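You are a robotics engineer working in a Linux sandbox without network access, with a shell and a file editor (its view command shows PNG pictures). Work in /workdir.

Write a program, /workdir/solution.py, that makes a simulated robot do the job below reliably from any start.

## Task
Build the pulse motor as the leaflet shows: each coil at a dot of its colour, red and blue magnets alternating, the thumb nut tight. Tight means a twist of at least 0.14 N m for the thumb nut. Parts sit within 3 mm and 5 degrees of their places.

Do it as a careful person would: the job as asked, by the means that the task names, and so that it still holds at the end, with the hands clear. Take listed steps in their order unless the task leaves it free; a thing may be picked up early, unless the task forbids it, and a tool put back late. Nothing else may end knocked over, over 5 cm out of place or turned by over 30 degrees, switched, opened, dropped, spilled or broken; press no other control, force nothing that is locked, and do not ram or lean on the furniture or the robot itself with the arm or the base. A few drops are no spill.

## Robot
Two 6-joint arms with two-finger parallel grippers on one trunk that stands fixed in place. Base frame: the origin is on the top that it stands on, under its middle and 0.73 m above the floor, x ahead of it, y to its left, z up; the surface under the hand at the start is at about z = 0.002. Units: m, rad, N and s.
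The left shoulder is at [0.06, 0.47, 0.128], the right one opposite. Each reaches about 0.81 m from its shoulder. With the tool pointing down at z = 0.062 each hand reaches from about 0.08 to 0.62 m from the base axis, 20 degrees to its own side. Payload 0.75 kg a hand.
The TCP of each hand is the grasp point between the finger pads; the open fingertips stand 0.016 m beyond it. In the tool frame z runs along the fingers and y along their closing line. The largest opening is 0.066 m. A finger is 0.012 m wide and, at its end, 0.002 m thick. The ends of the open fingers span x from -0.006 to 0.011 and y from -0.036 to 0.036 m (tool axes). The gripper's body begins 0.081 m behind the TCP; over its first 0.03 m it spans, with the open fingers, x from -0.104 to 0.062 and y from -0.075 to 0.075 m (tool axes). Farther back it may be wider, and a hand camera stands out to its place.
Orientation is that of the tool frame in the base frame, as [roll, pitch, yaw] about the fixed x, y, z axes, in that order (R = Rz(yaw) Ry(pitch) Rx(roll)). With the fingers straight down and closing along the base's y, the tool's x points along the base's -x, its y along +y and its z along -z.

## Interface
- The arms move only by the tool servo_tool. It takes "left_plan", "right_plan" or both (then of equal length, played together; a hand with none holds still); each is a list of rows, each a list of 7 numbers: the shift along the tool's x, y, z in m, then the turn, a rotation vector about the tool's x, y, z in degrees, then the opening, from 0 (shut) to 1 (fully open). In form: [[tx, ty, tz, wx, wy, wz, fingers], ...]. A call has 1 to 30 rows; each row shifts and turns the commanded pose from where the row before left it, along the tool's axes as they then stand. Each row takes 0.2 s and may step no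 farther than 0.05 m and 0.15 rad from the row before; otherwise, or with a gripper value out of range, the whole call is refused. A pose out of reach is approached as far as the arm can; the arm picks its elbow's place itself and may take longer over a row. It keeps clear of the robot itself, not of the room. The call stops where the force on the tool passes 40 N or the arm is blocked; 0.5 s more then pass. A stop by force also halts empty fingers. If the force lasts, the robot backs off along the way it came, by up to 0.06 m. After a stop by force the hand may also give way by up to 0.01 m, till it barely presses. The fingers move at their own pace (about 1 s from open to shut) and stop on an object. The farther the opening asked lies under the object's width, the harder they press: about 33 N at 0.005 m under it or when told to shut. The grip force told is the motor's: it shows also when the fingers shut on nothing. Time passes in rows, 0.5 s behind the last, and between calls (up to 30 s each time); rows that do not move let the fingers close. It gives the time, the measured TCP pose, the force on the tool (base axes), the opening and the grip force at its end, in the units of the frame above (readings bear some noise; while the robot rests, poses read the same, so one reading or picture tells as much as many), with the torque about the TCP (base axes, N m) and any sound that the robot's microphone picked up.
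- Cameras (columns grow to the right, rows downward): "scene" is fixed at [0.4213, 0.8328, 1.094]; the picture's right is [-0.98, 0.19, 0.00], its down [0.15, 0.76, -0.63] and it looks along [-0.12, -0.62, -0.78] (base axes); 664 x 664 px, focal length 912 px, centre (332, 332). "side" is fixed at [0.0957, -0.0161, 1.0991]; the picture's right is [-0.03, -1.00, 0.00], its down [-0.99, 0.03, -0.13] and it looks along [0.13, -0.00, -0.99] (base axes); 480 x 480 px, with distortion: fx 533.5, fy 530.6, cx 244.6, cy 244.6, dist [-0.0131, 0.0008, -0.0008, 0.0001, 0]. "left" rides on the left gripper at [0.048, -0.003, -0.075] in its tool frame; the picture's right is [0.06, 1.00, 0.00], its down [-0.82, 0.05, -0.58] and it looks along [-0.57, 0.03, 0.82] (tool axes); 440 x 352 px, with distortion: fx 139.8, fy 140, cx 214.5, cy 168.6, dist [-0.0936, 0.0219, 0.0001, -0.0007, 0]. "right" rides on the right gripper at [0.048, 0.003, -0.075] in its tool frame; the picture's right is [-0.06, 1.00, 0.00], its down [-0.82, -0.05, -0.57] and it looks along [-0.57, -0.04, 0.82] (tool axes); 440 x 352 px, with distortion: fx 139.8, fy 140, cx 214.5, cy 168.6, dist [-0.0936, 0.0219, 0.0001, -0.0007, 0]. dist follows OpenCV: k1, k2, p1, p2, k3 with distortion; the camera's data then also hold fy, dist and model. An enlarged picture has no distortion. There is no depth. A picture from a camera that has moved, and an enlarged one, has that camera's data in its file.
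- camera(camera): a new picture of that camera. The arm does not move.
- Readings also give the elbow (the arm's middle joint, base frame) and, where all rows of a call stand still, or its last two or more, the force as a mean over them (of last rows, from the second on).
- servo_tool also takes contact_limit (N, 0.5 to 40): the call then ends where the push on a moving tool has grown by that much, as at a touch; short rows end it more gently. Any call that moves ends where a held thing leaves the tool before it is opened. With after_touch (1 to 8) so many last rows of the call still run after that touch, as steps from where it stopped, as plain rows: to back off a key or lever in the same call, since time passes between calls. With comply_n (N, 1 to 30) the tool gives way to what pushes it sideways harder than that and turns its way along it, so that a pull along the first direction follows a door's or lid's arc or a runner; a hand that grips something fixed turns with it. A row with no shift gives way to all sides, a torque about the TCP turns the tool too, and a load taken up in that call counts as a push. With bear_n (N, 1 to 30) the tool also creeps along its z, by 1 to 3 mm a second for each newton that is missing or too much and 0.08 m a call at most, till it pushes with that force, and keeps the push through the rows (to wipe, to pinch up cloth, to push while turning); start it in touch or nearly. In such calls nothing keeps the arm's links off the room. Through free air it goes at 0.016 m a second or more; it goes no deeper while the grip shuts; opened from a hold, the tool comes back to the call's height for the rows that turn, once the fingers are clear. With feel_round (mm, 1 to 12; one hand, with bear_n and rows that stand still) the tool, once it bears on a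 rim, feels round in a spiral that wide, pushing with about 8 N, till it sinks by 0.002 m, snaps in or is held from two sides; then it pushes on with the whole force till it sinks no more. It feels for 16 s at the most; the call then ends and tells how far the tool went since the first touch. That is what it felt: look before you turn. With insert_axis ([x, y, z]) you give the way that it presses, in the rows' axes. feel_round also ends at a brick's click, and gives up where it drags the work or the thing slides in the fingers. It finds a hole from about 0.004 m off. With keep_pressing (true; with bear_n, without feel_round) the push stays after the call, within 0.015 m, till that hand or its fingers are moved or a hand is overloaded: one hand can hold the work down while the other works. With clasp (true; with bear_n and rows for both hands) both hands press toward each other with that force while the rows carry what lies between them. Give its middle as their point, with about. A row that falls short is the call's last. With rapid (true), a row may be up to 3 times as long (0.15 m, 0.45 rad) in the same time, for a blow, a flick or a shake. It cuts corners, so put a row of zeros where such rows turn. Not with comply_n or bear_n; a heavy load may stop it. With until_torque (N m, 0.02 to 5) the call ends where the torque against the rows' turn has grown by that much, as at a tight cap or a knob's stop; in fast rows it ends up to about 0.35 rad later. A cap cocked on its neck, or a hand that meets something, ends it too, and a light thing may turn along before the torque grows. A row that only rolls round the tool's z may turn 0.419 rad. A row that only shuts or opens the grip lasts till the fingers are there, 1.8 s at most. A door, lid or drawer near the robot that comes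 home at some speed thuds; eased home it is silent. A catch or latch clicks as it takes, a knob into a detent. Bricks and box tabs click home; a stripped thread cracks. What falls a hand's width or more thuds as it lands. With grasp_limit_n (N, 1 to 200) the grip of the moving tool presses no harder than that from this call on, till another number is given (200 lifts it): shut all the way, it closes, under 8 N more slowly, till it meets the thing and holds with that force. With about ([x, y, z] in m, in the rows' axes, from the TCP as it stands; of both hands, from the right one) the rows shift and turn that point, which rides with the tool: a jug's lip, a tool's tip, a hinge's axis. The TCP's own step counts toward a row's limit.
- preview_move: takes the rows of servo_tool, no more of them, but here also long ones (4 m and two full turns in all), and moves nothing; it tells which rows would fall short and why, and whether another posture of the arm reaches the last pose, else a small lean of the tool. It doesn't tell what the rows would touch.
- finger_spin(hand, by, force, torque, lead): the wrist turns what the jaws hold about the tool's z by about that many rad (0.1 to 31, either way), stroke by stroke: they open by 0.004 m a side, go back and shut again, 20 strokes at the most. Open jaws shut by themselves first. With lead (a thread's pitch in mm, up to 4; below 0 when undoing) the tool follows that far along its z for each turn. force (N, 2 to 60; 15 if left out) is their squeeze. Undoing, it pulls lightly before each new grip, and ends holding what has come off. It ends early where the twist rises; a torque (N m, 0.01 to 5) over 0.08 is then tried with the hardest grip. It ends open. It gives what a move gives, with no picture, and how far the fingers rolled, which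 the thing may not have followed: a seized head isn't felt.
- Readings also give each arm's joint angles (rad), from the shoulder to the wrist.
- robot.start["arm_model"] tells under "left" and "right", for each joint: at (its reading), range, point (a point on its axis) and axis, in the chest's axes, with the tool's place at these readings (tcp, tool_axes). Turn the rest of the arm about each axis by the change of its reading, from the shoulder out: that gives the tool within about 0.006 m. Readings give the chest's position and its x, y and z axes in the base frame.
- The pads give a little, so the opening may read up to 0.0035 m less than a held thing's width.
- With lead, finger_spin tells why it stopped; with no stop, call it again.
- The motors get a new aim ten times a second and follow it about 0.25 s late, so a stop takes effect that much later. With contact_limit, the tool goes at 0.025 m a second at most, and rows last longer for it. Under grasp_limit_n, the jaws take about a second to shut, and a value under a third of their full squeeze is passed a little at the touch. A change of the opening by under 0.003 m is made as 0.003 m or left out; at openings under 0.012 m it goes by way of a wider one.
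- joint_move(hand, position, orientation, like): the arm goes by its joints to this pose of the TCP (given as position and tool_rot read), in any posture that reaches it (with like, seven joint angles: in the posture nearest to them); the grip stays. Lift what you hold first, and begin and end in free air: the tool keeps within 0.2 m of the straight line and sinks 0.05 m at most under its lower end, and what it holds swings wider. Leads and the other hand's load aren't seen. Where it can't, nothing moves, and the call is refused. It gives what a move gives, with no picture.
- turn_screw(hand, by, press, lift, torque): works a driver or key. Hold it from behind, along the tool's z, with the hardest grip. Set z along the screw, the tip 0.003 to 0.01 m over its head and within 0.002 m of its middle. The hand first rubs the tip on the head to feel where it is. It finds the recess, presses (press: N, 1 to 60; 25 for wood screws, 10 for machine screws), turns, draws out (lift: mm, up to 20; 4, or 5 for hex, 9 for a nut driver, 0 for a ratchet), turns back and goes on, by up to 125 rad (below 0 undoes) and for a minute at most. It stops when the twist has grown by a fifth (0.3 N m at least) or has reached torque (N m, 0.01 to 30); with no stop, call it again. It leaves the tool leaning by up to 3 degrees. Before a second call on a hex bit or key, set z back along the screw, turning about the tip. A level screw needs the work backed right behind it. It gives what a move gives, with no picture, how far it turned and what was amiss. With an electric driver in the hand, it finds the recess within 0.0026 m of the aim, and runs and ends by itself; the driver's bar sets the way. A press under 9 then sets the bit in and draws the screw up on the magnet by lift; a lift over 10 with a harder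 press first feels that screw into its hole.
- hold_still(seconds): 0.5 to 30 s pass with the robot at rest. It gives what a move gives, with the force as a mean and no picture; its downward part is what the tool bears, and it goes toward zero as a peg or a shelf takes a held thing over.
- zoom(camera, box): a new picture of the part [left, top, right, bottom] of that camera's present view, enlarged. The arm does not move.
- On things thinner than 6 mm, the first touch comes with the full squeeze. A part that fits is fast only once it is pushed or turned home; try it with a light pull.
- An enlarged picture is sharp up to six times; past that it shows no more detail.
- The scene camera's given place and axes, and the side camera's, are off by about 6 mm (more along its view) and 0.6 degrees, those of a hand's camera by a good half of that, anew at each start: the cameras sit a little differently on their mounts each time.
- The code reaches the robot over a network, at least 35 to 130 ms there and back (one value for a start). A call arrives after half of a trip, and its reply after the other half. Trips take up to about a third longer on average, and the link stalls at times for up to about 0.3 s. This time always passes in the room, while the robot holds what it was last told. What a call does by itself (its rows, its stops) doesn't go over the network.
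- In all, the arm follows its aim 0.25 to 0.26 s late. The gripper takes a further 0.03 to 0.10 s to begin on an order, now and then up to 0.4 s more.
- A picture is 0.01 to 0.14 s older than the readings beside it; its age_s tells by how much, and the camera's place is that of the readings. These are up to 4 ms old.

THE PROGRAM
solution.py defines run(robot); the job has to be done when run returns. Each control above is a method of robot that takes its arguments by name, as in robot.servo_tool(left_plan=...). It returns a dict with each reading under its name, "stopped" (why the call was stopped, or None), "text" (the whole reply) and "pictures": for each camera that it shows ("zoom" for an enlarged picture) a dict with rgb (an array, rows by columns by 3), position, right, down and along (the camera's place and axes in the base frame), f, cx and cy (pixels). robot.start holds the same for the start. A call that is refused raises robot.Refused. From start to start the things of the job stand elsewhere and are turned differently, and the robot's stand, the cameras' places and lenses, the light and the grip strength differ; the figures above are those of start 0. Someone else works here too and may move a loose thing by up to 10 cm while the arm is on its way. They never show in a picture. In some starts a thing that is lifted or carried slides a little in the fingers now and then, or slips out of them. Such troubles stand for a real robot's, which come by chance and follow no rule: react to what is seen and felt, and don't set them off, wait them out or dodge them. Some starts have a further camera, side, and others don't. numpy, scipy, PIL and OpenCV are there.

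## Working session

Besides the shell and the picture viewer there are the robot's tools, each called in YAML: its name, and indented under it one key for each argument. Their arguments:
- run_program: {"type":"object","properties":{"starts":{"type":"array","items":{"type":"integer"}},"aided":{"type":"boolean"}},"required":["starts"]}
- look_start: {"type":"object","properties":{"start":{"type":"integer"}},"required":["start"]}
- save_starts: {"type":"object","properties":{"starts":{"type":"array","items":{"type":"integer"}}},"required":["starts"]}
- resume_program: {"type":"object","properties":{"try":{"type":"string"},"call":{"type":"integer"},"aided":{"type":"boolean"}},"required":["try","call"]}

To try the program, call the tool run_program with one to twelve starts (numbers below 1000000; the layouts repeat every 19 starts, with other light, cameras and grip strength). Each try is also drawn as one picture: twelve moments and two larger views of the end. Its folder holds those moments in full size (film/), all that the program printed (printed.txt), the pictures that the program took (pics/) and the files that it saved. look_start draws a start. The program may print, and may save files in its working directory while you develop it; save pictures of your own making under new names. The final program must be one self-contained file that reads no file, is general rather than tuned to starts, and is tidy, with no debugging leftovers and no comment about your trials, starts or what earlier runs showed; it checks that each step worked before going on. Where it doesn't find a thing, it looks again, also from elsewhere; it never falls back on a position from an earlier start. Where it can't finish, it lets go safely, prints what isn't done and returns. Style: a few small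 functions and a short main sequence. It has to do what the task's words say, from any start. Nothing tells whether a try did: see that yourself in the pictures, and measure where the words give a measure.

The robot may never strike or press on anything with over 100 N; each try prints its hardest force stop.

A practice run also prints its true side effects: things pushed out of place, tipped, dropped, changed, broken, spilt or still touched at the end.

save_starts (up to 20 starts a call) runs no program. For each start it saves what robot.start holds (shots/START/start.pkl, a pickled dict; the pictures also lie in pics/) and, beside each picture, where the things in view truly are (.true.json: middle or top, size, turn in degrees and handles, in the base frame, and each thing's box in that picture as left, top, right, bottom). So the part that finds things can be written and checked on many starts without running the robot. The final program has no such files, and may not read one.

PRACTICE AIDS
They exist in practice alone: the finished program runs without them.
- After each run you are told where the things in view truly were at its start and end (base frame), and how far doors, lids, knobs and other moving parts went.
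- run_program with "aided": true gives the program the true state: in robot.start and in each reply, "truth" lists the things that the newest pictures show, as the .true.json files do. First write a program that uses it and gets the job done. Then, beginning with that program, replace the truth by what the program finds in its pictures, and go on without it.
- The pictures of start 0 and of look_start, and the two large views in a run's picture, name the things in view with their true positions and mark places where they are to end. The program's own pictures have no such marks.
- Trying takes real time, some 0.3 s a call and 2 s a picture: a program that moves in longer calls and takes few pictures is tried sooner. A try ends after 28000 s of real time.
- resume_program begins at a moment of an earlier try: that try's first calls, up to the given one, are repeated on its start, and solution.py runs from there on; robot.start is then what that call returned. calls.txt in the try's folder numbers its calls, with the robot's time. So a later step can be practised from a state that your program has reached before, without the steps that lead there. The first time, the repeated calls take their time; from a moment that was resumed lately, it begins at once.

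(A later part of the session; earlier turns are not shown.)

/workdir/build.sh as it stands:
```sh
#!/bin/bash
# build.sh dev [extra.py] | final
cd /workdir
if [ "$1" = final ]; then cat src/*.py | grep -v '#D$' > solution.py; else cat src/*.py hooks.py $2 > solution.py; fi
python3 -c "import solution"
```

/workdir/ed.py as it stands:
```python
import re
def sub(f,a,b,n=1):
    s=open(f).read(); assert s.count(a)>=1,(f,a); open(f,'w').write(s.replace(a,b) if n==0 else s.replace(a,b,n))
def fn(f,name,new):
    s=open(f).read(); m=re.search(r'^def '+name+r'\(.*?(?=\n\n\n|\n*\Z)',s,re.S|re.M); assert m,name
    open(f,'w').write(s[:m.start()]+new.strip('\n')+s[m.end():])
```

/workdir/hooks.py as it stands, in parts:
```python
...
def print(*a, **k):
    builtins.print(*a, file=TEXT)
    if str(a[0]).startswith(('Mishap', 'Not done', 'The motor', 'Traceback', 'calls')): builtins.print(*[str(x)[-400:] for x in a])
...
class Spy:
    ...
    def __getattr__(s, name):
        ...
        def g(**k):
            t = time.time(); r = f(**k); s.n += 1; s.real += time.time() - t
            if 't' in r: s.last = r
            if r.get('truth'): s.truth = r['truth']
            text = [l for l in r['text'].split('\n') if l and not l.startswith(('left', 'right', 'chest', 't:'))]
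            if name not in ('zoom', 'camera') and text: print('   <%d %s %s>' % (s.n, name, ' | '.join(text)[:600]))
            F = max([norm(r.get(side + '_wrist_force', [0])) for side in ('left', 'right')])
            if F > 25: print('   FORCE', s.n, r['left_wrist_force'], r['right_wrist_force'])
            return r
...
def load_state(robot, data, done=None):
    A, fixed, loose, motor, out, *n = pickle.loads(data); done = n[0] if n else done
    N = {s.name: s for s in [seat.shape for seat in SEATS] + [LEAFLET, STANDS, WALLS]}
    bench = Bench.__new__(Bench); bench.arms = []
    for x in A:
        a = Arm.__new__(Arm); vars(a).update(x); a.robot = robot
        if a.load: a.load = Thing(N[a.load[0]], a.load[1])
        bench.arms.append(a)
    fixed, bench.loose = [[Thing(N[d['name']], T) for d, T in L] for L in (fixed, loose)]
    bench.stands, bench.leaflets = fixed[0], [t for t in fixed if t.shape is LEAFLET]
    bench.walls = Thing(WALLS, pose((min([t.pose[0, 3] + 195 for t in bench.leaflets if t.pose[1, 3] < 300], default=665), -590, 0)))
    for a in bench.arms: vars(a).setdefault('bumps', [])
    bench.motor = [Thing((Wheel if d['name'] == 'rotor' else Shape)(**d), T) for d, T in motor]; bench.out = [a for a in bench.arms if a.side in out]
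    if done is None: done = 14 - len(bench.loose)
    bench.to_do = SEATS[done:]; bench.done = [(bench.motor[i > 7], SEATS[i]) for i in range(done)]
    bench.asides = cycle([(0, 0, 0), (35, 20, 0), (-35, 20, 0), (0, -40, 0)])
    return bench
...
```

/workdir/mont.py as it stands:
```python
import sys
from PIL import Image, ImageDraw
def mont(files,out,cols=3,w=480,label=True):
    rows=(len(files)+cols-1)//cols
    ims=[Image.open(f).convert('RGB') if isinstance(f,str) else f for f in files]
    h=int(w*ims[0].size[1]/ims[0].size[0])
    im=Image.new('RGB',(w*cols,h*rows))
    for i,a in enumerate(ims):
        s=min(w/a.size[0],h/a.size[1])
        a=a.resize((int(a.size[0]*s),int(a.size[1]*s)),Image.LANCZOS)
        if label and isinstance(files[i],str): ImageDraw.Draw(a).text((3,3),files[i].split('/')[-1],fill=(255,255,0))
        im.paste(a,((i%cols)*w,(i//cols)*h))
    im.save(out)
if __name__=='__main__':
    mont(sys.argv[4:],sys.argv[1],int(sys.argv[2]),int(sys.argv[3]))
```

save_starts:
  starts: [3061,3062,3063,3064,3065,3066,3067,3068,3069,3070,3071,3072,3073,3074,3075,3076,3077,3078,3079,3080]

```text
shots/3061: start.pkl, pics/000_scene.true.json, pics/000_right.true.json, pics/000_left.true.json, pics/000_side.true.json
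shots/3062: start.pkl, pics/000_scene.true.json, pics/000_right.true.json, pics/000_left.true.json, pics/000_side.true.json
shots/3063: start.pkl, pics/000_scene.true.json, pics/000_right.true.json, pics/000_left.true.json, pics/000_side.true.json
shots/3064: start.pkl, pics/000_scene.true.json, pics/000_right.true.json, pics/000_left.true.json, pics/000_side.true.json
shots/3065: start.pkl, pics/000_scene.true.json, pics/000_right.true.json, pics/000_left.true.json, pics/000_side.true.json
shots/3066: start.pkl, pics/000_scene.true.json, pics/000_right.true.json, pics/000_left.true.json, pics/000_side.true.json
shots/3067: start.pkl, pics/000_scene.true.json, pics/000_right.true.json, pics/000_left.true.json, pics/000_side.true.json
shots/3068: start.pkl, pics/000_scene.true.json, pics/000_right.true.json, pics/000_left.true.json, pics/000_side.true.json
shots/3069: start.pkl, pics/000_scene.true.json, pics/000_right.true.json, pics/000_left.true.json, pics/000_side.true.json
shots/3070: start.pkl, pics/000_scene.true.json, pics/000_right.true.json, pics/000_left.true.json, pics/000_side.true.json
shots/3071: start.pkl, pics/000_scene.true.json, pics/000_right.true.json, pics/000_left.true.json, pics/000_side.true.json
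shots/3072: start.pkl, pics/000_scene.true.json, pics/000_right.true.json, pics/000_left.true.json, pics/000_side.true.json
shots/3073: start.pkl, pics/000_scene.true.json, pics/000_right.true.json, pics/000_left.true.json, pics/000_side.true.json
shots/3074: start.pkl, pics/000_scene.true.json, pics/000_right.true.json, pics/000_left.true.json, pics/000_side.true.json
shots/3075: start.pkl, pics/000_scene.true.json, pics/000_right.true.json, pics/000_left.true.json, pics/000_side.true.json
shots/3076: start.pkl, pics/000_scene.true.json, pics/000_right.true.json, pics/000_left.true.json, pics/000_side.true.json
shots/3077: start.pkl, pics/000_scene.true.json, pics/000_right.true.json, pics/000_left.true.json, pics/000_side.true.json
shots/3078: start.pkl, pics/000_scene.true.json, pics/000_right.true.json, pics/000_left.true.json, pics/000_side.true.json
shots/3079: start.pkl, pics/000_scene.true.json, pics/000_right.true.json, pics/000_left.true.json, pics/000_side.true.json
shots/3080: start.pkl, pics/000_scene.true.json, pics/000_right.true.json, pics/000_left.true.json, pics/000_side.true.json
```

save_starts:
  starts: [3081,3082,3083,3084,3085,3086,3087,3088,3089,3090,3091,3092,3093,3094,3095,3096,3097,3098,3099,3100]

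```text
shots/3081: start.pkl, pics/000_scene.true.json, pics/000_right.true.json, pics/000_left.true.json, pics/000_side.true.json
shots/3082: start.pkl, pics/000_scene.true.json, pics/000_right.true.json, pics/000_left.true.json, pics/000_side.true.json
shots/3083: start.pkl, pics/000_scene.true.json, pics/000_right.true.json, pics/000_left.true.json, pics/000_side.true.json
shots/3084: start.pkl, pics/000_scene.true.json, pics/000_right.true.json, pics/000_left.true.json, pics/000_side.true.json
shots/3085: start.pkl, pics/000_scene.true.json, pics/000_right.true.json, pics/000_left.true.json, pics/000_side.true.json
shots/3086: start.pkl, pics/000_scene.true.json, pics/000_right.true.json, pics/000_left.true.json, pics/000_side.true.json
shots/3087: start.pkl, pics/000_scene.true.json, pics/000_right.true.json, pics/000_left.true.json, pics/000_side.true.json
shots/3088: start.pkl, pics/000_scene.true.json, pics/000_right.true.json, pics/000_left.true.json, pics/000_side.true.json
shots/3089: start.pkl, pics/000_scene.true.json, pics/000_right.true.json, pics/000_left.true.json, pics/000_side.true.json
shots/3090: start.pkl, pics/000_scene.true.json, pics/000_right.true.json, pics/000_left.true.json, pics/000_side.true.json
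shots/3091: start.pkl, pics/000_scene.true.json, pics/000_right.true.json, pics/000_left.true.json, pics/000_side.true.json
shots/3092: start.pkl, pics/000_scene.true.json, pics/000_right.true.json, pics/000_left.true.json, pics/000_side.true.json
shots/3093: start.pkl, pics/000_scene.true.json, pics/000_right.true.json, pics/000_left.true.json, pics/000_side.true.json
shots/3094: start.pkl, pics/000_scene.true.json, pics/000_right.true.json, pics/000_left.true.json, pics/000_side.true.json
shots/3095: start.pkl, pics/000_scene.true.json, pics/000_right.true.json, pics/000_left.true.json, pics/000_side.true.json
shots/3096: start.pkl, pics/000_scene.true.json, pics/000_right.true.json, pics/000_left.true.json, pics/000_side.true.json
shots/3097: start.pkl, pics/000_scene.true.json, pics/000_right.true.json, pics/000_left.true.json, pics/000_side.true.json
shots/3098: start.pkl, pics/000_scene.true.json, pics/000_right.true.json, pics/000_left.true.json, pics/000_side.true.json
shots/3099: start.pkl, pics/000_scene.true.json, pics/000_right.true.json, pics/000_left.true.json, pics/000_side.true.json
shots/3100: start.pkl, pics/000_scene.true.json, pics/000_right.true.json, pics/000_left.true.json, pics/000_side.true.json
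```

```bash
cd /workdir && cat > ana18.py <<'E'
from dev import *
import os
rows=[]
for d in sorted(glob.glob('shots/3???'))+['runs/033_start90']:
    for side in ('left','right'):
        im=np.array(Image.open(f'{d}/pics/000_{side}.png').convert('RGB')).astype(np.float32)
        g=im.mean(2); fing=np.vstack([im[300:345,20:90].reshape(-1,3),im[300:345,345:415].reshape(-1,3)]); c=np.median(fing,0)+1
        hf=g-cv2.GaussianBlur(g,(0,0),1.5); noise=np.median(abs(hf[:150]))
        gr=lambda x:np.percentile(np.hypot(cv2.Sobel(x,-1,1,0),cv2.Sobel(x,-1,0,1)),99.5)
        rows.append((d,side,np.median(g[:200]),c[0]/c[1],c[2]/c[1],c[0]/c[2],c[1]**2/c[0]/c[2],noise,gr(g)/gr(cv2.GaussianBlur(g,(0,0),1.5)),(im.max(2)[:220]>252).mean()))
A=np.array([r[2:] for r in rows]); pick=[]
for j,n in enumerate('bright r/g b/g r/b green noise sharp clip'.split()):
    o=np.argsort(A[:,j]); f=lambda i:'%s%s:%.2f'%(rows[i][0][-4:],rows[i][1][0],A[i,j])
    print(n,*map(f,o[:3]),'| %.2f |'%np.median(A[:,j]),*map(f,o[-3:]))
    pick+={'bright':[o[0],o[1],o[-1]],'r/b':[o[0],o[-1],o[-2]],'green':[o[0],o[-1]],'noise':[o[-1]],'sharp':[o[0]],'clip':[o[-1],o[-2]]}.get(n,[])
ims=[]
for i in dict.fromkeys(pick):
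    im=Image.open(f'{rows[i][0]}/pics/000_{rows[i][1]}.png').convert('RGB'); ImageDraw.Draw(im).text((5,5),rows[i][0][-4:]+rows[i][1][0],fill=(255,0,0),font_size=24); ims.append(im)
mont(ims,'v/a.png',4,360)
E
python3 ana18.py
```

```text
bright 3096r:79.33 3084r:81.67 3056r:85.33 | 115.33 | 3030l:160.67 3068l:167.67 3001l:169.00
r/g 3082r:0.90 3084r:0.93 3043l:0.94 | 1.05 | 3016r:1.17 3027r:1.20 rt90l:1.31
b/g 3015r:0.84 rt90l:0.85 3027r:0.85 | 0.95 | 3008l:1.05 3014r:1.05 3009r:1.07
r/b 3082r:0.90 3007r:0.91 3014r:0.93 | 1.11 | 3015r:1.37 3027r:1.40 rt90l:1.55
green rt90l:0.90 3087r:0.92 3009l:0.93 | 1.00 | 3053r:1.09 3027l:1.10 3082r:1.12
noise 3043r:0.62 3051r:0.62 3013l:0.63 | 1.06 | 3058l:1.94 3051l:2.01 3087l:2.01
sharp 3039r:1.47 3061l:1.52 3051r:1.55 | 1.87 | 3084l:2.31 3004l:2.33 3012l:2.45
clip 3002r:0.00 3002l:0.00 3008l:0.00 | 0.00 | 3077l:0.21 3050l:0.21 3001l:0.21
```

View /workdir/v/a.png

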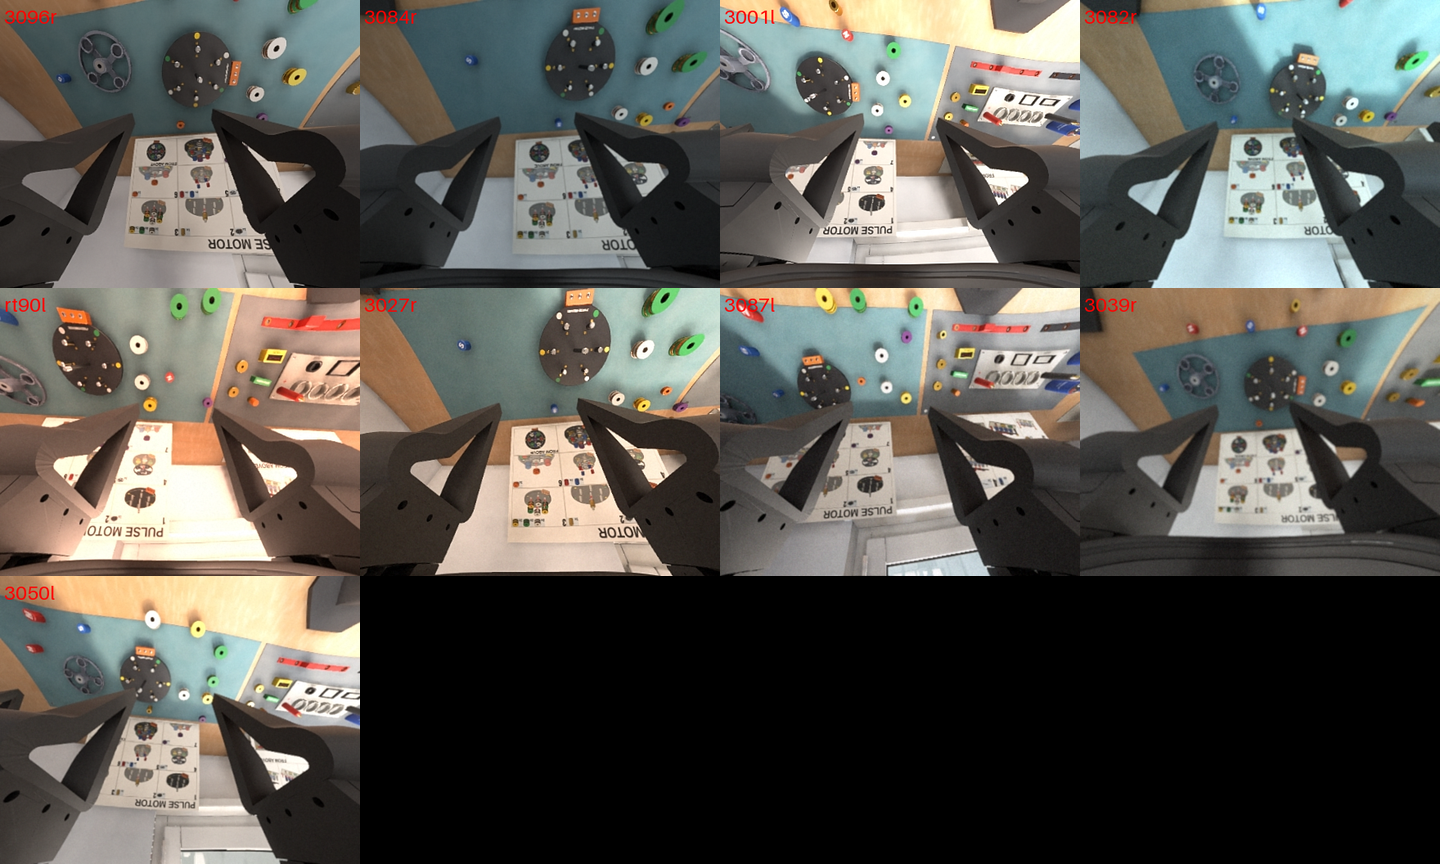

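```bash
cd /workdir && python3 - <<'E'
from ed import *
sub('hooks.py',"            t = time.time(); r = f(**k)","            if s.n > 1150: raise RuntimeError('too many calls')\n            t = time.time(); r = f(**k)")
sub('hooks.py',"    for a in bench.arms: vars(a).setdefault('bumps', [])","    for a in bench.arms: vars(a).setdefault('bumps', []); vars(a).setdefault('greys', [np.ones(3)])")
E
./build.sh dev && cp -r src keep/src034
```

```text
(no output)
```

run_program:
  starts: [90,3096,3084,3001,3082,3027,3087,3039,3050,3061]

```text
start 90: the program ran to its end; ended at 987 s after 600 calls; force stops 0; side effects: none; picture: runs/039_start90/film.png
truly, at the start (base frame, m): stator base middle [0.297, -0.04, 0.047], turned -90.0 degrees; yellow stator coil middle [0.136, 0.103, 0.011], turned 122.0 degrees; green stator coil middle [0.193, 0.166, 0.013], turned 159.0 degrees; white stator coil middle [0.342, 0.086, 0.013], turned 6.0 degrees; yellow stator coil middle [0.404, 0.104, 0.013], turned 52.0 degrees; green stator coil middle [0.179, 0.226, 0.013], turned -83.0 degrees; white stator coil middle [0.262, 0.083, 0.013], turned 153.0 degrees; brass spacer middle [0.142, 0.02, 0.013], turned 164.0 degrees; magnet rotor middle [0.367, -0.263, 0.016], turned 21.0 degrees; red magnet plug middle [0.326, 0.154, 0.014], turned 28.0 degrees; blue magnet plug middle [0.235, -0.174, 0.014], turned 148.0 degrees; red magnet plug middle [0.197, -0.389, 0.014], turned 170.0 degrees; blue magnet plug middle [0.198, -0.248, 0.014], turned 48.0 degrees; thrust collar middle [0.11, 0.163, 0.005], turned -140.0 degrees; thumb nut middle [0.388, 0.266, 0.011], turned -179.0 degrees; terminal nut middle [0.285, 0.33, 0.011], turned -90.0 degrees
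truly, at the end (base frame, m): stator base middle [0.241, -0.061, 0.047], turned -93.0 degrees; yellow stator coil middle [0.246, -0.109, 0.029], turned 109.0 degrees; green stator coil middle [0.289, -0.087, 0.029], turned -144.0 degrees; white stator coil middle [0.206, -0.084, 0.029], turned -27.0 degrees; yellow stator coil middle [0.25, -0.014, 0.029], turned -91.0 degrees; green stator coil middle [0.208, -0.036, 0.029], turned -26.0 degrees; white stator coil middle [0.291, -0.04, 0.029], turned -100.0 degrees; brass spacer middle [0.248, -0.061, 0.031], turned 141.0 degrees; magnet rotor middle [0.248, -0.061, 0.058], turned 57.0 degrees; red magnet plug middle [0.275, -0.021, 0.059], turned 126.0 degrees; blue magnet plug middle [0.208, -0.035, 0.059], turned 156.0 degrees; red magnet plug middle [0.223, -0.101, 0.059], turned -130.0 degrees; blue magnet plug middle [0.289, -0.088, 0.059], turned 54.0 degrees; thrust collar middle [0.249, -0.062, 0.077], turned -62.0 degrees; thumb nut middle [0.248, -0.062, 0.091], turned -73.0 degrees; fuse cartridge middle [0.37, 0.398, 0.018], turned -90.0 degrees
Mishap: the views of the base do not agree.
Mishap: the views of the base do not agree.
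The motor is built.
calls 600 pics 180 sim t 987.3 real 1785 in calls 1430

start 3096: the program ran to its end; ended at 840 s after 537 calls; force stops 0; side effects: none; picture: runs/039_start3096/film.png
truly, at the start (base frame, m): stator base middle [0.344, 0.004, 0.047], turned 178.0 degrees; yellow stator coil middle [0.131, 0.107, 0.011], turned -88.0 degrees; green stator coil middle [0.24, 0.18, 0.013], turned -139.0 degrees; white stator coil middle [0.396, 0.144, 0.013], turned 9.0 degrees; yellow stator coil middle [0.361, 0.225, 0.013], turned -68.0 degrees; green stator coil middle [0.097, 0.19, 0.011], turned -3.0 degrees; white stator coil middle [0.304, 0.157, 0.013], turned -112.0 degrees; brass spacer middle [0.174, 0.053, 0.013], turned -5.0 degrees; magnet rotor middle [0.3, -0.216, 0.016], turned -62.0 degrees; red magnet plug middle [0.218, 0.072, 0.014], turned 30.0 degrees; blue magnet plug middle [0.312, -0.337, 0.014], turned 35.0 degrees; red magnet plug middle [0.185, -0.183, 0.012], turned 15.0 degrees; blue magnet plug middle [0.199, -0.045, 0.013], turned 33.0 degrees; thrust collar middle [0.477, -0.05, 0.007], turned -111.0 degrees; thumb nut middle [0.466, 0.184, 0.011], turned -56.0 degrees; terminal nut middle [0.335, 0.38, 0.011], turned -90.0 degrees
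truly, at the end (base frame, m): stator base middle [0.343, 0.006, 0.047], turned 176.0 degrees; yellow stator coil middle [0.294, 0.002, 0.029], turned -121.0 degrees; green stator coil middle [0.369, 0.039, 0.029], turned -93.0 degrees; white stator coil middle [0.363, -0.044, 0.029], turned -135.0 degrees; yellow stator coil middle [0.39, -0.004, 0.029], turned 161.0 degrees; green stator coil middle [0.315, -0.041, 0.029], turned 74.0 degrees; white stator coil middle [0.321, 0.042, 0.029], turned -86.0 degrees; brass spacer middle [0.342, -0.001, 0.031], turned 11.0 degrees; magnet rotor middle [0.342, -0.001, 0.058], turned -131.0 degrees; red magnet plug middle [0.377, -0.033, 0.059], turned 9.0 degrees; blue magnet plug middle [0.31, -0.037, 0.059], turned -28.0 degrees; red magnet plug middle [0.305, 0.03, 0.059], turned 14.0 degrees; blue magnet plug middle [0.373, 0.035, 0.059], turned 140.0 degrees; thrust collar middle [0.342, -0.001, 0.077], turned -44.0 degrees; thumb nut middle [0.342, -0.001, 0.091], turned 141.0 degrees; bleed resistor middle [0.363, 0.448, 0.013], turned -95.0 degrees
The motor is built.
calls 537 pics 147 sim t 840.1 real 1565 in calls 1268

start 3084: the program ran to its end; ended at 852 s after 526 calls; force stops 0; side effects: none; picture: runs/039_start3084/film.png
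truly, at the start (base frame, m): stator base middle [0.281, -0.053, 0.047], turned -92.0 degrees; yellow stator coil middle [0.11, -0.032, 0.011], turned 53.0 degrees; green stator coil middle [0.223, 0.097, 0.013], turned -5.0 degrees; white stator coil middle [0.41, 0.073, 0.013], turned -10.0 degrees; yellow stator coil middle [0.435, 0.157, 0.013], turned -85.0 degrees; green stator coil middle [0.299, 0.192, 0.013], turned -117.0 degrees; white stator coil middle [0.296, 0.102, 0.013], turned -146.0 degrees; brass spacer middle [0.503, 0.296, 0.013], turned -130.0 degrees; magnet rotor middle [0.094, -0.167, 0.015], turned -92.0 degrees; red magnet plug middle [0.436, 0.005, 0.014], turned 67.0 degrees; blue magnet plug middle [0.252, -0.298, 0.014], turned 132.0 degrees; red magnet plug middle [0.142, 0.088, 0.012], turned 126.0 degrees; blue magnet plug middle [0.429, -0.1, 0.014], turned -96.0 degrees; thrust collar middle [0.4, 0.219, 0.007], turned -150.0 degrees; thumb nut middle [0.453, 0.283, 0.011], turned -10.0 degrees; leaflet middle [0.582, -0.027, 0.133], turned -89.0 degrees
truly, at the end (base frame, m): stator base middle [0.281, -0.053, 0.047], turned -92.0 degrees; yellow stator coil middle [0.287, -0.101, 0.029], turned -29.0 degrees; green stator coil middle [0.329, -0.078, 0.029], turned 42.0 degrees; white stator coil middle [0.33, -0.03, 0.029], turned -106.0 degrees; yellow stator coil middle [0.29, -0.005, 0.029], turned -62.0 degrees; green stator coil middle [0.248, -0.028, 0.029], turned -68.0 degrees; white stator coil middle [0.247, -0.076, 0.029], turned -178.0 degrees; brass spacer middle [0.289, -0.053, 0.031], turned -153.0 degrees; magnet rotor middle [0.288, -0.053, 0.058], turned -121.0 degrees; red magnet plug middle [0.263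, -0.094, 0.059], turned 75.0 degrees; blue magnet plug middle [0.329, -0.077, 0.059], turned 151.0 degrees; red magnet plug middle [0.312, -0.011, 0.059], turned 104.0 degrees; blue magnet plug middle [0.247, -0.028, 0.059], turned -76.0 degrees; thrust collar middle [0.288, -0.053, 0.077], turned -132.0 degrees; thumb nut middle [0.289, -0.053, 0.091], turned 92.0 degrees; fuse cartridge middle [0.37, 0.398, 0.018], turned -90.0 degrees
The motor is built.
calls 526 pics 160 sim t 851.9 real 1634 in calls 1315

start 3001: the program ran to its end; ended at 861 s after 523 calls; force stops 0; side effects: none; picture: runs/039_start3001/film.png
truly, at the start (base frame, m): stator base middle [0.344, 0.004, 0.047], turned 178.0 degrees; yellow stator coil middle [0.131, 0.107, 0.011], turned -88.0 degrees; green stator coil middle [0.24, 0.18, 0.013], turned -139.0 degrees; white stator coil middle [0.396, 0.144, 0.013], turned 9.0 degrees; yellow stator coil middle [0.361, 0.225, 0.013], turned -68.0 degrees; green stator coil middle [0.097, 0.19, 0.011], turned -3.0 degrees; white stator coil middle [0.304, 0.157, 0.013], turned -112.0 degrees; brass spacer middle [0.174, 0.053, 0.013], turned -5.0 degrees; magnet rotor middle [0.3, -0.216, 0.016], turned -62.0 degrees; red magnet plug middle [0.218, 0.072, 0.014], turned 30.0 degrees; blue magnet plug middle [0.312, -0.337, 0.014], turned 35.0 degrees; red magnet plug middle [0.185, -0.183, 0.012], turned 15.0 degrees; blue magnet plug middle [0.199, -0.045, 0.013], turned 33.0 degrees; thrust collar middle [0.477, -0.05, 0.007], turned -111.0 degrees; thumb nut middle [0.466, 0.184, 0.011], turned -56.0 degrees; leaflet middle [0.615, 0.004, 0.133], turned -89.0 degrees
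truly, at the end (base frame, m): stator base middle [0.342, 0.008, 0.047], turned 175.0 degrees; yellow stator coil middle [0.293, 0.004, 0.029], turned -123.0 degrees; green stator coil middle [0.369, 0.04, 0.029], turned -84.0 degrees; white stator coil middle [0.362, -0.043, 0.029], turned -138.0 degrees; yellow stator coil middle [0.389, -0.003, 0.029], turned -24.0 degrees; green stator coil middle [0.314, -0.039, 0.029], turned 74.0 degrees; white stator coil middle [0.321, 0.043, 0.029], turned 103.0 degrees; brass spacer middle [0.341, 0.0, 0.031], turned 9.0 degrees; magnet rotor middle [0.342, 0.001, 0.058], turned -133.0 degrees; red magnet plug middle [0.377, -0.032, 0.059], turned 14.0 degrees; blue magnet plug middle [0.31, -0.035, 0.059], turned -28.0 degrees; red magnet plug middle [0.307, 0.033, 0.059], turned 15.0 degrees; blue magnet plug middle [0.374, 0.036, 0.059], turned 138.0 degrees; thrust collar middle [0.341, 0.0, 0.077], turned 161.0 degrees; thumb nut middle [0.342, 0.0, 0.091], turned -169.0 degrees; bleed resistor middle [0.363, 0.448, 0.013], turned -95.0 degrees
Mishap: the collar is not where it was.
The motor is built.
calls 523 pics 157 sim t 861.3 real 1609 in calls 1295

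start 3082: the program ran to its end; ended at 921 s after 568 calls; force stops 0; side effects: none; picture: runs/039_start3082/film.png
truly, at the start (base frame, m): stator base middle [0.341, -0.055, 0.047], turned -99.0 degrees; yellow stator coil middle [0.148, 0.088, 0.012], turned -73.0 degrees; green stator coil middle [0.275, 0.212, 0.013], turned -48.0 degrees; white stator coil middle [0.43, 0.095, 0.013], turned 1.0 degrees; yellow stator coil middle [0.417, 0.18, 0.013], turned 33.0 degrees; green stator coil middle [0.137, 0.163, 0.011], turned -90.0 degrees; white stator coil middle [0.374, 0.108, 0.013], turned 159.0 degrees; brass spacer middle [0.252, 0.282, 0.014], turned 70.0 degrees; magnet rotor middle [0.307, -0.279, 0.016], turned -111.0 degrees; red magnet plug middle [0.063, -0.139, 0.012], turned -11.0 degrees; blue magnet plug middle [0.423, -0.247, 0.014], turned -160.0 degrees; red magnet plug middle [0.163, 0.017, 0.014], turned -110.0 degrees; blue magnet plug middle [0.175, -0.153, 0.014], turned 161.0 degrees; thrust collar middle [0.085, 0.265, 0.005], turned -154.0 degrees; thumb nut middle [0.419, 0.264, 0.011], turned 91.0 degrees; leaflet middle [0.582, -0.054, 0.133], turned -89.0 degrees
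truly, at the end (base frame, m): stator base middle [0.341, -0.053, 0.047], turned -100.0 degrees; yellow stator coil middle [0.34, -0.102, 0.029], turned -93.0 degrees; green stator coil middle [0.311, -0.024, 0.029], turned 0.0 degrees; white stator coil middle [0.302, -0.071, 0.029], turned -29.0 degrees; yellow stator coil middle [0.357, -0.008, 0.029], turned 32.0 degrees; green stator coil middle [0.385, -0.086, 0.029], turned -21.0 degrees; white stator coil middle [0.393, -0.039, 0.029], turned 108.0 degrees; brass spacer middle [0.349, -0.055, 0.031], turned 109.0 degrees; magnet rotor middle [0.348, -0.055, 0.058], turned -90.0 degrees; red magnet plug middle [0.348, -0.104, 0.059], turned -51.0 degrees; blue magnet plug middle [0.396, -0.055, 0.059], turned -129.0 degrees; red magnet plug middle [0.347, -0.008, 0.059], turned -122.0 degrees; blue magnet plug middle [0.3, -0.056, 0.059], turned 141.0 degrees; thrust collar middle [0.348, -0.055, 0.077], turned 67.0 degrees; thumb nut middle [0.348, -0.055, 0.091], turned -166.0 degrees; fuse cartridge middle [0.37, 0.398, 0.018], turned -90.0 degrees
Mishap: the white coil does not slide on.
The motor is built.
calls 568 pics 166 sim t 920.6 real 1741 in calls 1384

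start 3027: the program ran to its end; ended at 835 s after 518 calls; force stops 0; side effects: none; picture: runs/039_start3027/film.png
truly, at the start (base frame, m): stator base middle [0.281, -0.053, 0.047], turned -92.0 degrees; yellow stator coil middle [0.11, -0.032, 0.011], turned 53.0 degrees; green stator coil middle [0.223, 0.097, 0.013], turned -5.0 degrees; white stator coil middle [0.41, 0.073, 0.013], turned -10.0 degrees; yellow stator coil middle [0.435, 0.157, 0.013], turned -85.0 degrees; green stator coil middle [0.299, 0.192, 0.013], turned -117.0 degrees; white stator coil middle [0.296, 0.102, 0.013], turned -146.0 degrees; brass spacer middle [0.503, 0.296, 0.013], turned -130.0 degrees; magnet rotor middle [0.094, -0.167, 0.015], turned -92.0 degrees; red magnet plug middle [0.436, 0.005, 0.014], turned 67.0 degrees; blue magnet plug middle [0.252, -0.298, 0.014], turned 132.0 degrees; red magnet plug middle [0.142, 0.088, 0.012], turned 126.0 degrees; blue magnet plug middle [0.429, -0.1, 0.014], turned -96.0 degrees; thrust collar middle [0.4, 0.219, 0.007], turned -150.0 degrees; thumb nut middle [0.453, 0.283, 0.011], turned -10.0 degrees; leaflet middle [0.582, -0.027, 0.133], turned -89.0 degrees
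truly, at the end (base frame, m): stator base middle [0.279, -0.048, 0.047], turned -95.0 degrees; yellow stator coil middle [0.282, -0.096, 0.029], turned 18.0 degrees; green stator coil middle [0.326, -0.076, 0.029], turned 48.0 degrees; white stator coil middle [0.33, -0.028, 0.029], turned -105.0 degrees; yellow stator coil middle [0.291, -0.001, 0.029], turned -70.0 degrees; green stator coil middle [0.247, -0.021, 0.029], turned -72.0 degrees; white stator coil middle [0.243, -0.069, 0.029], turned 178.0 degrees; brass spacer middle [0.286, -0.049, 0.031], turned -156.0 degrees; magnet rotor middle [0.287, -0.049, 0.058], turned -122.0 degrees; red magnet plug middle [0.261, -0.09, 0.059], turned 84.0 degrees; blue magnet plug middle [0.327, -0.075, 0.059], turned 130.0 degrees; red magnet plug middle [0.312, -0.008, 0.059], turned 103.0 degrees; blue magnet plug middle [0.246, -0.023, 0.059], turned -78.0 degrees; thrust collar middle [0.287, -0.049, 0.077], turned 177.0 degrees; thumb nut middle [0.287, -0.049, 0.091], turned 88.0 degrees; fuse cartridge middle [0.37, 0.398, 0.018], turned -90.0 degrees
The motor is built.
calls 518 pics 166 sim t 834.5 real 1653 in calls 1333

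start 3087: the program ran to its end; ended at 882 s after 535 calls; force stops 0; side effects: none; picture: runs/039_start3087/film.png
truly, at the start (base frame, m): stator base middle [0.345, 0.022, 0.047], turned -86.0 degrees; yellow stator coil middle [0.151, 0.087, 0.013], turned 78.0 degrees; green stator coil middle [0.16, 0.291, 0.013], turned -27.0 degrees; white stator coil middle [0.351, 0.214, 0.013], turned 96.0 degrees; yellow stator coil middle [0.388, 0.277, 0.013], turned -91.0 degrees; green stator coil middle [0.151, 0.158, 0.013], turned 44.0 degrees; white stator coil middle [0.263, 0.204, 0.013], turned -6.0 degrees; brass spacer middle [0.212, 0.366, 0.015], turned -10.0 degrees; magnet rotor middle [0.409, -0.318, 0.016], turned 160.0 degrees; red magnet plug middle [0.178, -0.078, 0.014], turned -103.0 degrees; blue magnet plug middle [0.243, -0.132, 0.014], turned 60.0 degrees; red magnet plug middle [0.2, -0.206, 0.014], turned -36.0 degrees; blue magnet plug middle [0.352, -0.126, 0.014], turned -55.0 degrees; thrust collar middle [0.332, 0.138, 0.007], turned -84.0 degrees; thumb nut middle [0.221, 0.272, 0.011], turned 12.0 degrees; terminal nut middle [0.285, 0.38, 0.011], turned -90.0 degrees
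truly, at the end (base frame, m): stator base middle [0.345, 0.02, 0.047], turned -86.0 degrees; yellow stator coil middle [0.356, -0.027, 0.029], turned -6.0 degrees; green stator coil middle [0.31, 0.041, 0.029], turned -114.0 degrees; white stator coil middle [0.393, 0.047, 0.029], turned 140.0 degrees; yellow stator coil middle [0.35, 0.068, 0.029], turned -47.0 degrees; green stator coil middle [0.396, -0.001, 0.029], turned -75.0 degrees; white stator coil middle [0.313, -0.007, 0.029], turned 9.0 degrees; brass spacer middle [0.353, 0.021, 0.031], turned 34.0 degrees; magnet rotor middle [0.353, 0.02, 0.058], turned -154.0 degrees; red magnet plug middle [0.331, 0.063, 0.059], turned -19.0 degrees; blue magnet plug middle [0.396, 0.042, 0.059], turned 66.0 degrees; red magnet plug middle [0.374, -0.022, 0.059], turned 28.0 degrees; blue magnet plug middle [0.31, -0.001, 0.059], turned 47.0 degrees; thrust collar middle [0.353, 0.02, 0.077], turned -26.0 degrees; thumb nut middle [0.353, 0.02, 0.091], turned 111.0 degrees; fuse cartridge middle [0.37, 0.448, 0.018], turned -90.0 degrees
The motor is built.
calls 535 pics 156 sim t 882.3 real 1655 in calls 1312

start 3039: the program ran to its end; ended at 831 s after 523 calls; force stops 0; side effects: none; picture: runs/039_start3039/film.png
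truly, at the start (base frame, m): stator base middle [0.344, 0.004, 0.047], turned 178.0 degrees; yellow stator coil middle [0.131, 0.107, 0.011], turned -88.0 degrees; green stator coil middle [0.24, 0.18, 0.013], turned -139.0 degrees; white stator coil middle [0.396, 0.143, 0.013], turned 9.0 degrees; yellow stator coil middle [0.361, 0.224, 0.013], turned -68.0 degrees; green stator coil middle [0.097, 0.19, 0.011], turned -3.0 degrees; white stator coil middle [0.305, 0.157, 0.013], turned -112.0 degrees; brass spacer middle [0.174, 0.053, 0.013], turned -5.0 degrees; magnet rotor middle [0.3, -0.216, 0.016], turned -62.0 degrees; red magnet plug middle [0.218, 0.072, 0.014], turned 30.0 degrees; blue magnet plug middle [0.311, -0.337, 0.014], turned 35.0 degrees; red magnet plug middle [0.185, -0.183, 0.012], turned 15.0 degrees; blue magnet plug middle [0.199, -0.045, 0.013], turned 33.0 degrees; thrust collar middle [0.477, -0.05, 0.007], turned -111.0 degrees; thumb nut middle [0.466, 0.183, 0.011], turned -56.0 degrees; terminal nut middle [0.335, 0.38, 0.011], turned -90.0 degrees
truly, at the end (base frame, m): stator base middle [0.344, 0.005, 0.047], turned 178.0 degrees; yellow stator coil middle [0.392, -0.004, 0.029], turned 170.0 degrees; green stator coil middle [0.369, 0.038, 0.029], turned -71.0 degrees; white stator coil middle [0.366, -0.045, 0.029], turned 38.0 degrees; yellow stator coil middle [0.296, -0.001, 0.029], turned -160.0 degrees; green stator coil middle [0.319, -0.043, 0.029], turned -115.0 degrees; white stator coil middle [0.321, 0.039, 0.029], turned -94.0 degrees; brass spacer middle [0.344, -0.003, 0.031], turned 32.0 degrees; magnet rotor middle [0.344, -0.003, 0.058], turned -152.0 degrees; red magnet plug middle [0.367,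 -0.045, 0.059], turned 8.0 degrees; blue magnet plug middle [0.302, -0.025, 0.059], turned -17.0 degrees; red magnet plug middle [0.321, 0.039, 0.059], turned -36.0 degrees; blue magnet plug middle [0.386, 0.02, 0.059], turned 141.0 degrees; thrust collar middle [0.344, -0.003, 0.077], turned 178.0 degrees; thumb nut middle [0.344, -0.003, 0.091], turned 128.0 degrees; bleed resistor middle [0.363, 0.448, 0.013], turned -95.0 degrees
The motor is built.
calls 523 pics 147 sim t 831.1 real 1593 in calls 1306

start 3050: the program ran to its end; ended at 882 s after 534 calls; force stops 0; side effects: none; picture: runs/039_start3050/film.png
truly, at the start (base frame, m): stator base middle [0.354, 0.008, 0.047], turned -91.0 degrees; yellow stator coil middle [0.21, 0.138, 0.013], turned -25.0 degrees; green stator coil middle [0.335, 0.215, 0.013], turned -40.0 degrees; white stator coil middle [0.392, 0.134, 0.013], turned -61.0 degrees; yellow stator coil middle [0.397, 0.215, 0.013], turned 3.0 degrees; green stator coil middle [0.252, 0.212, 0.013], turned 124.0 degrees; white stator coil middle [0.205, 0.027, 0.013], turned -101.0 degrees; brass spacer middle [0.468, 0.021, 0.015], turned 165.0 degrees; magnet rotor middle [0.372, -0.195, 0.016], turned 169.0 degrees; red magnet plug middle [0.229, -0.258, 0.014], turned 159.0 degrees; blue magnet plug middle [0.105, -0.278, 0.012], turned -53.0 degrees; red magnet plug middle [0.3, -0.305, 0.014], turned 0.0 degrees; blue magnet plug middle [0.238, -0.149, 0.014], turned -166.0 degrees; thrust collar middle [0.412, 0.263, 0.007], turned -102.0 degrees; thumb nut middle [0.489, 0.223, 0.011], turned -104.0 degrees; leaflet middle [0.619, 0.01, 0.133], turned -90.0 degrees
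truly, at the end (base frame, m): stator base middle [0.354, 0.007, 0.047], turned -91.0 degrees; yellow stator coil middle [0.361, -0.041, 0.029], turned -87.0 degrees; green stator coil middle [0.32, 0.031, 0.029], turned -162.0 degrees; white stator coil middle [0.403, 0.031, 0.029], turned -12.0 degrees; yellow stator coil middle [0.361, 0.055, 0.029], turned 61.0 degrees; green stator coil middle [0.402, -0.017, 0.029], turned -156.0 degrees; white stator coil middle [0.32, -0.017, 0.029], turned -52.0 degrees; brass spacer middle [0.361, 0.007, 0.031], turned 163.0 degrees; magnet rotor middle [0.361, 0.007, 0.058], turned 127.0 degrees; red magnet plug middle [0.399, 0.036, 0.059], turned 87.0 degrees; blue magnet plug middle [0.39, -0.031, 0.059], turned 55.0 degrees; red magnet plug middle [0.322, -0.022, 0.059], turned 27.0 degrees; blue magnet plug middle [0.331, 0.046, 0.059], turned -163.0 degrees; thrust collar middle [0.361, 0.007, 0.077], turned 15.0 degrees; thumb nut middle [0.361, 0.007, 0.091], turned -25.0 degrees; voltmeter middle [0.303, 0.448, 0.014], turned -86.0 degrees
The motor is built.
calls 534 pics 151 sim t 881.7 real 1632 in calls 1291

start 3061: the program ran to its end; ended at 856 s after 536 calls; force stops 0; side effects: none; picture: runs/039_start3061/film.png
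truly, at the start (base frame, m): stator base middle [0.336, -0.076, 0.047], turned -84.0 degrees; yellow stator coil middle [0.137, -0.038, 0.011], turned -48.0 degrees; green stator coil middle [0.35, 0.162, 0.013], turned -172.0 degrees; white stator coil middle [0.476, 0.093, 0.013], turned -53.0 degrees; yellow stator coil middle [0.489, 0.173, 0.013], turned -180.0 degrees; green stator coil middle [0.205, 0.127, 0.013], turned -24.0 degrees; white stator coil middle [0.36, 0.082, 0.013], turned -50.0 degrees; brass spacer middle [0.27, 0.07, 0.015], turned 75.0 degrees; magnet rotor middle [0.342, -0.287, 0.016], turned -79.0 degrees; red magnet plug middle [0.465, -0.048, 0.014], turned -165.0 degrees; blue magnet plug middle [0.15, -0.282, 0.012], turned 170.0 degrees; red magnet plug middle [0.187, 0.025, 0.012], turned -135.0 degrees; blue magnet plug middle [0.157, -0.106, 0.012], turned 90.0 degrees; thrust collar middle [0.226, 0.195, 0.007], turned -61.0 degrees; thumb nut middle [0.383, 0.221, 0.011], turned 33.0 degrees; terminal nut middle [0.335, 0.33, 0.011], turned -90.0 degrees
truly, at the end (base frame, m): stator base middle [0.284, -0.14, 0.047], turned -90.0 degrees; yellow stator coil middle [0.292, -0.188, 0.029], turned -68.0 degrees; green stator coil middle [0.251, -0.116, 0.029], turned 38.0 degrees; white stator coil middle [0.25, -0.164, 0.029], turned -93.0 degrees; yellow stator coil middle [0.292, -0.092, 0.029], turned 151.0 degrees; green stator coil middle [0.334, -0.164, 0.029], turned 33.0 degrees; white stator coil middle [0.333, -0.116, 0.029], turned -160.0 degrees; brass spacer middle [0.292, -0.14, 0.031], turned 76.0 degrees; magnet rotor middle [0.292, -0.14, 0.058], turned -64.0 degrees; red magnet plug middle [0.249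, -0.16, 0.059], turned -158.0 degrees; blue magnet plug middle [0.313, -0.184, 0.059], turned 156.0 degrees; red magnet plug middle [0.336, -0.119, 0.059], turned -159.0 degrees; blue magnet plug middle [0.271, -0.097, 0.059], turned 77.0 degrees; thrust collar middle [0.292, -0.14, 0.077], turned -95.0 degrees; thumb nut middle [0.292, -0.14, 0.091], turned 144.0 degrees; bleed resistor middle [0.363, 0.398, 0.013], turned -95.0 degrees
Mishap: the views of the base do not agree.
The motor is built.
calls 536 pics 170 sim t 856.3 real 1635 in calls 1305
```

```bash
cd /workdir; for f in runs/033_*/log.txt runs/039_*/log.txt; do echo -n "$(echo $f | cut -d/ -f2): $(grep -o 'twist of [0-9.]*' $f | cut -d' ' -f3 | tr '\n' ' '); "; done; echo; sed -n 1,45p runs/039_start90/log.txt | cut -c1-200 | awk '/^   \[pic/{printf "%s", substr($0,3); next}{print "\n" $0}' | grep -v '^$' | cut -c1-700; grep -h misfit runs/039*/log.txt | sed 's/array//g'
```

```text
033_start86: 0.30 ; 033_start87: 0.29 ; 033_start88: 0.32 ; 033_start89: 0.37 ; 033_start90: ; 033_start91: 0.33 ; 033_start92: 0.35 ; 033_start93: 0.25 ; 033_start94: 0.27 ; 033_start95: 0.34 ; 033_start96: 0.24 ; 033_start97: 0.26 ; 039_start3001: 0.24 ; 039_start3027: 0.25 ; 039_start3039: 0.29 ; 039_start3050: 0.27 ; 039_start3061: 0.32 ; 039_start3082: 0.26 ; 039_start3084: 0.24 ; 039_start3087: 0.25 ; 039_start3096: 0.24 ; 039_start90: 0.32 ; 
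 [pic 1 base q 0.85 c 1.00] [pic 2 base q 0.84 c 1.00] [pic 3 base q 0.85 c 1.00] [pic 4 base q 0.86 c 1.00] [pic 5 base q 0.89 c 1.00] [pic 6 base q 0.89 c 1.00] [pic 7 base q 0.90 c 1.00] [pic 8 base q 0.86 c 1.00]
Mishap: the views of the base do not agree.
   at call 20
STATE t21 21 40.5
 [pic 10 base q 0.87 c 1.00] [pic 11 base q 0.12 c 0.00] [pic 12 base q 0.08 c 0.00] [pic 13 base q 0.15 c 0.00] [pic 14 base q 0.89 c 1.00] [pic 15 base q 0.88 c 1.00] [pic 16 base q 0.88 c 1.00] [pic 17 base q 0.85 c 1.00]
Mishap: the views of the base do not agree.
   at call 42
STATE t43 43 80.7
 [pic 19 base q 0.85 c 1.00] [pic 20 base q 0.81 c 1.00] [pic 21 base q 0.89 c 1.00] [pic 22 base q 0.88 c 1.00] [pic 23 base q 0.89 c 1.00] [pic 24 base q 0.90 c 1.00] [pic 25 base q 0.88 c 1.00] [pic 26 base q 0.92 c 1.00] [pic 27 base q 0.85 c 0.50] [pic 28 base q 0.85 c 1.00] [pic 29 base q 0.84 c 1.00] [pic 30 base q 0.85 c 1.00] [pic 31 base q 0.86 c 1.00] [pic 32 base q 0.84 c 1.00] [pic 33 base q 0.84 c 1.00]
misfit 0.7721655329575493 [(array([1.23, 0.95, 0.82]), array([0.01, 0.  , 0.01])), (array([1.05, 0.99, 0.97]), array([0., 0., 0.]))]
 [pic 34 leaflet q 0.96 c 1.00] [pic 35 leaflet q 1.00 c 1.00] [pic 37 thumb nut q 0.46 c 0.38] [pic 38 collar q 0.57 c 0.43] [pic 39 red magnet q 0.51 c 0.43] [pic 40 red magnet q 0.53 c 0.36] [pic 41 blue magnet q 0.46 c 0.49]
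misfit 0.7199949483138334 [(([1.05, 0.99, 0.96]), ([0.01, 0.01, 0.  ])), (([1.  , 1.  , 1.01]), ([0., 0., 0.]))]
misfit 0.7349812187009089 [(([1.03, 1.02, 0.96]), ([0.  , 0.  , 0.01])), (([1.12, 0.99, 0.89]), ([0.01, 0.  , 0.01]))]
misfit 0.6833120467002655 [(([1.05, 1.01, 0.94]), ([0.01, 0.01, 0.01])), (([1.01, 1.  , 0.98]), ([0., 0., 0.]))]
misfit 0.8834598245924332 [(([1.06, 0.99, 0.95]), ([0.01, 0.  , 0.01])), (([1.03, 0.99, 0.99]), ([0.01, 0.  , 0.01]))]
misfit 0.7400996193208471 [(([0.95, 1.01, 1.04]), ([0., 0., 0.])), (([1.02, 1.  , 0.98]), ([0.  , 0.  , 0.01]))]
misfit 0.7567656093016398 [(([1.09, 1.  , 0.91]), ([0.  , 0.01, 0.01])), (([0.93, 1.03, 1.04]), ([0.01, 0.  , 0.01]))]
misfit 0.9535203601590969 [(([0.99, 1.  , 1.01]), ([0.01, 0.01, 0.01])), (([0.95, 1.01, 1.04]), ([0., 0., 0.]))]
misfit 0.8120136603552938 [(([1.03, 0.99, 0.98]), ([0.01, 0.  , 0.01])), (([1.05, 0.99, 0.97]), ([0.01, 0.  , 0.01]))]
misfit 0.8619975170757553 [(([1.04, 1.  , 0.97]), ([0.01, 0.01, 0.02])), (([1.06, 0.99, 0.95]), ([0.01, 0.  , 0.  ]))]
misfit 0.7721655329575493 [(([1.23, 0.95, 0.82]), ([0.01, 0.  , 0.01])), (([1.05, 0.99, 0.97]), ([0., 0., 0.]))]
```

```bash
cd /workdir; sed -i 's/s.n > 1150/s.n > 1400/' hooks.py; ./build.sh final; cp solution.py keep/final_b.py; ./build.sh dev x_drop.py
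```

```text
(no output)
```

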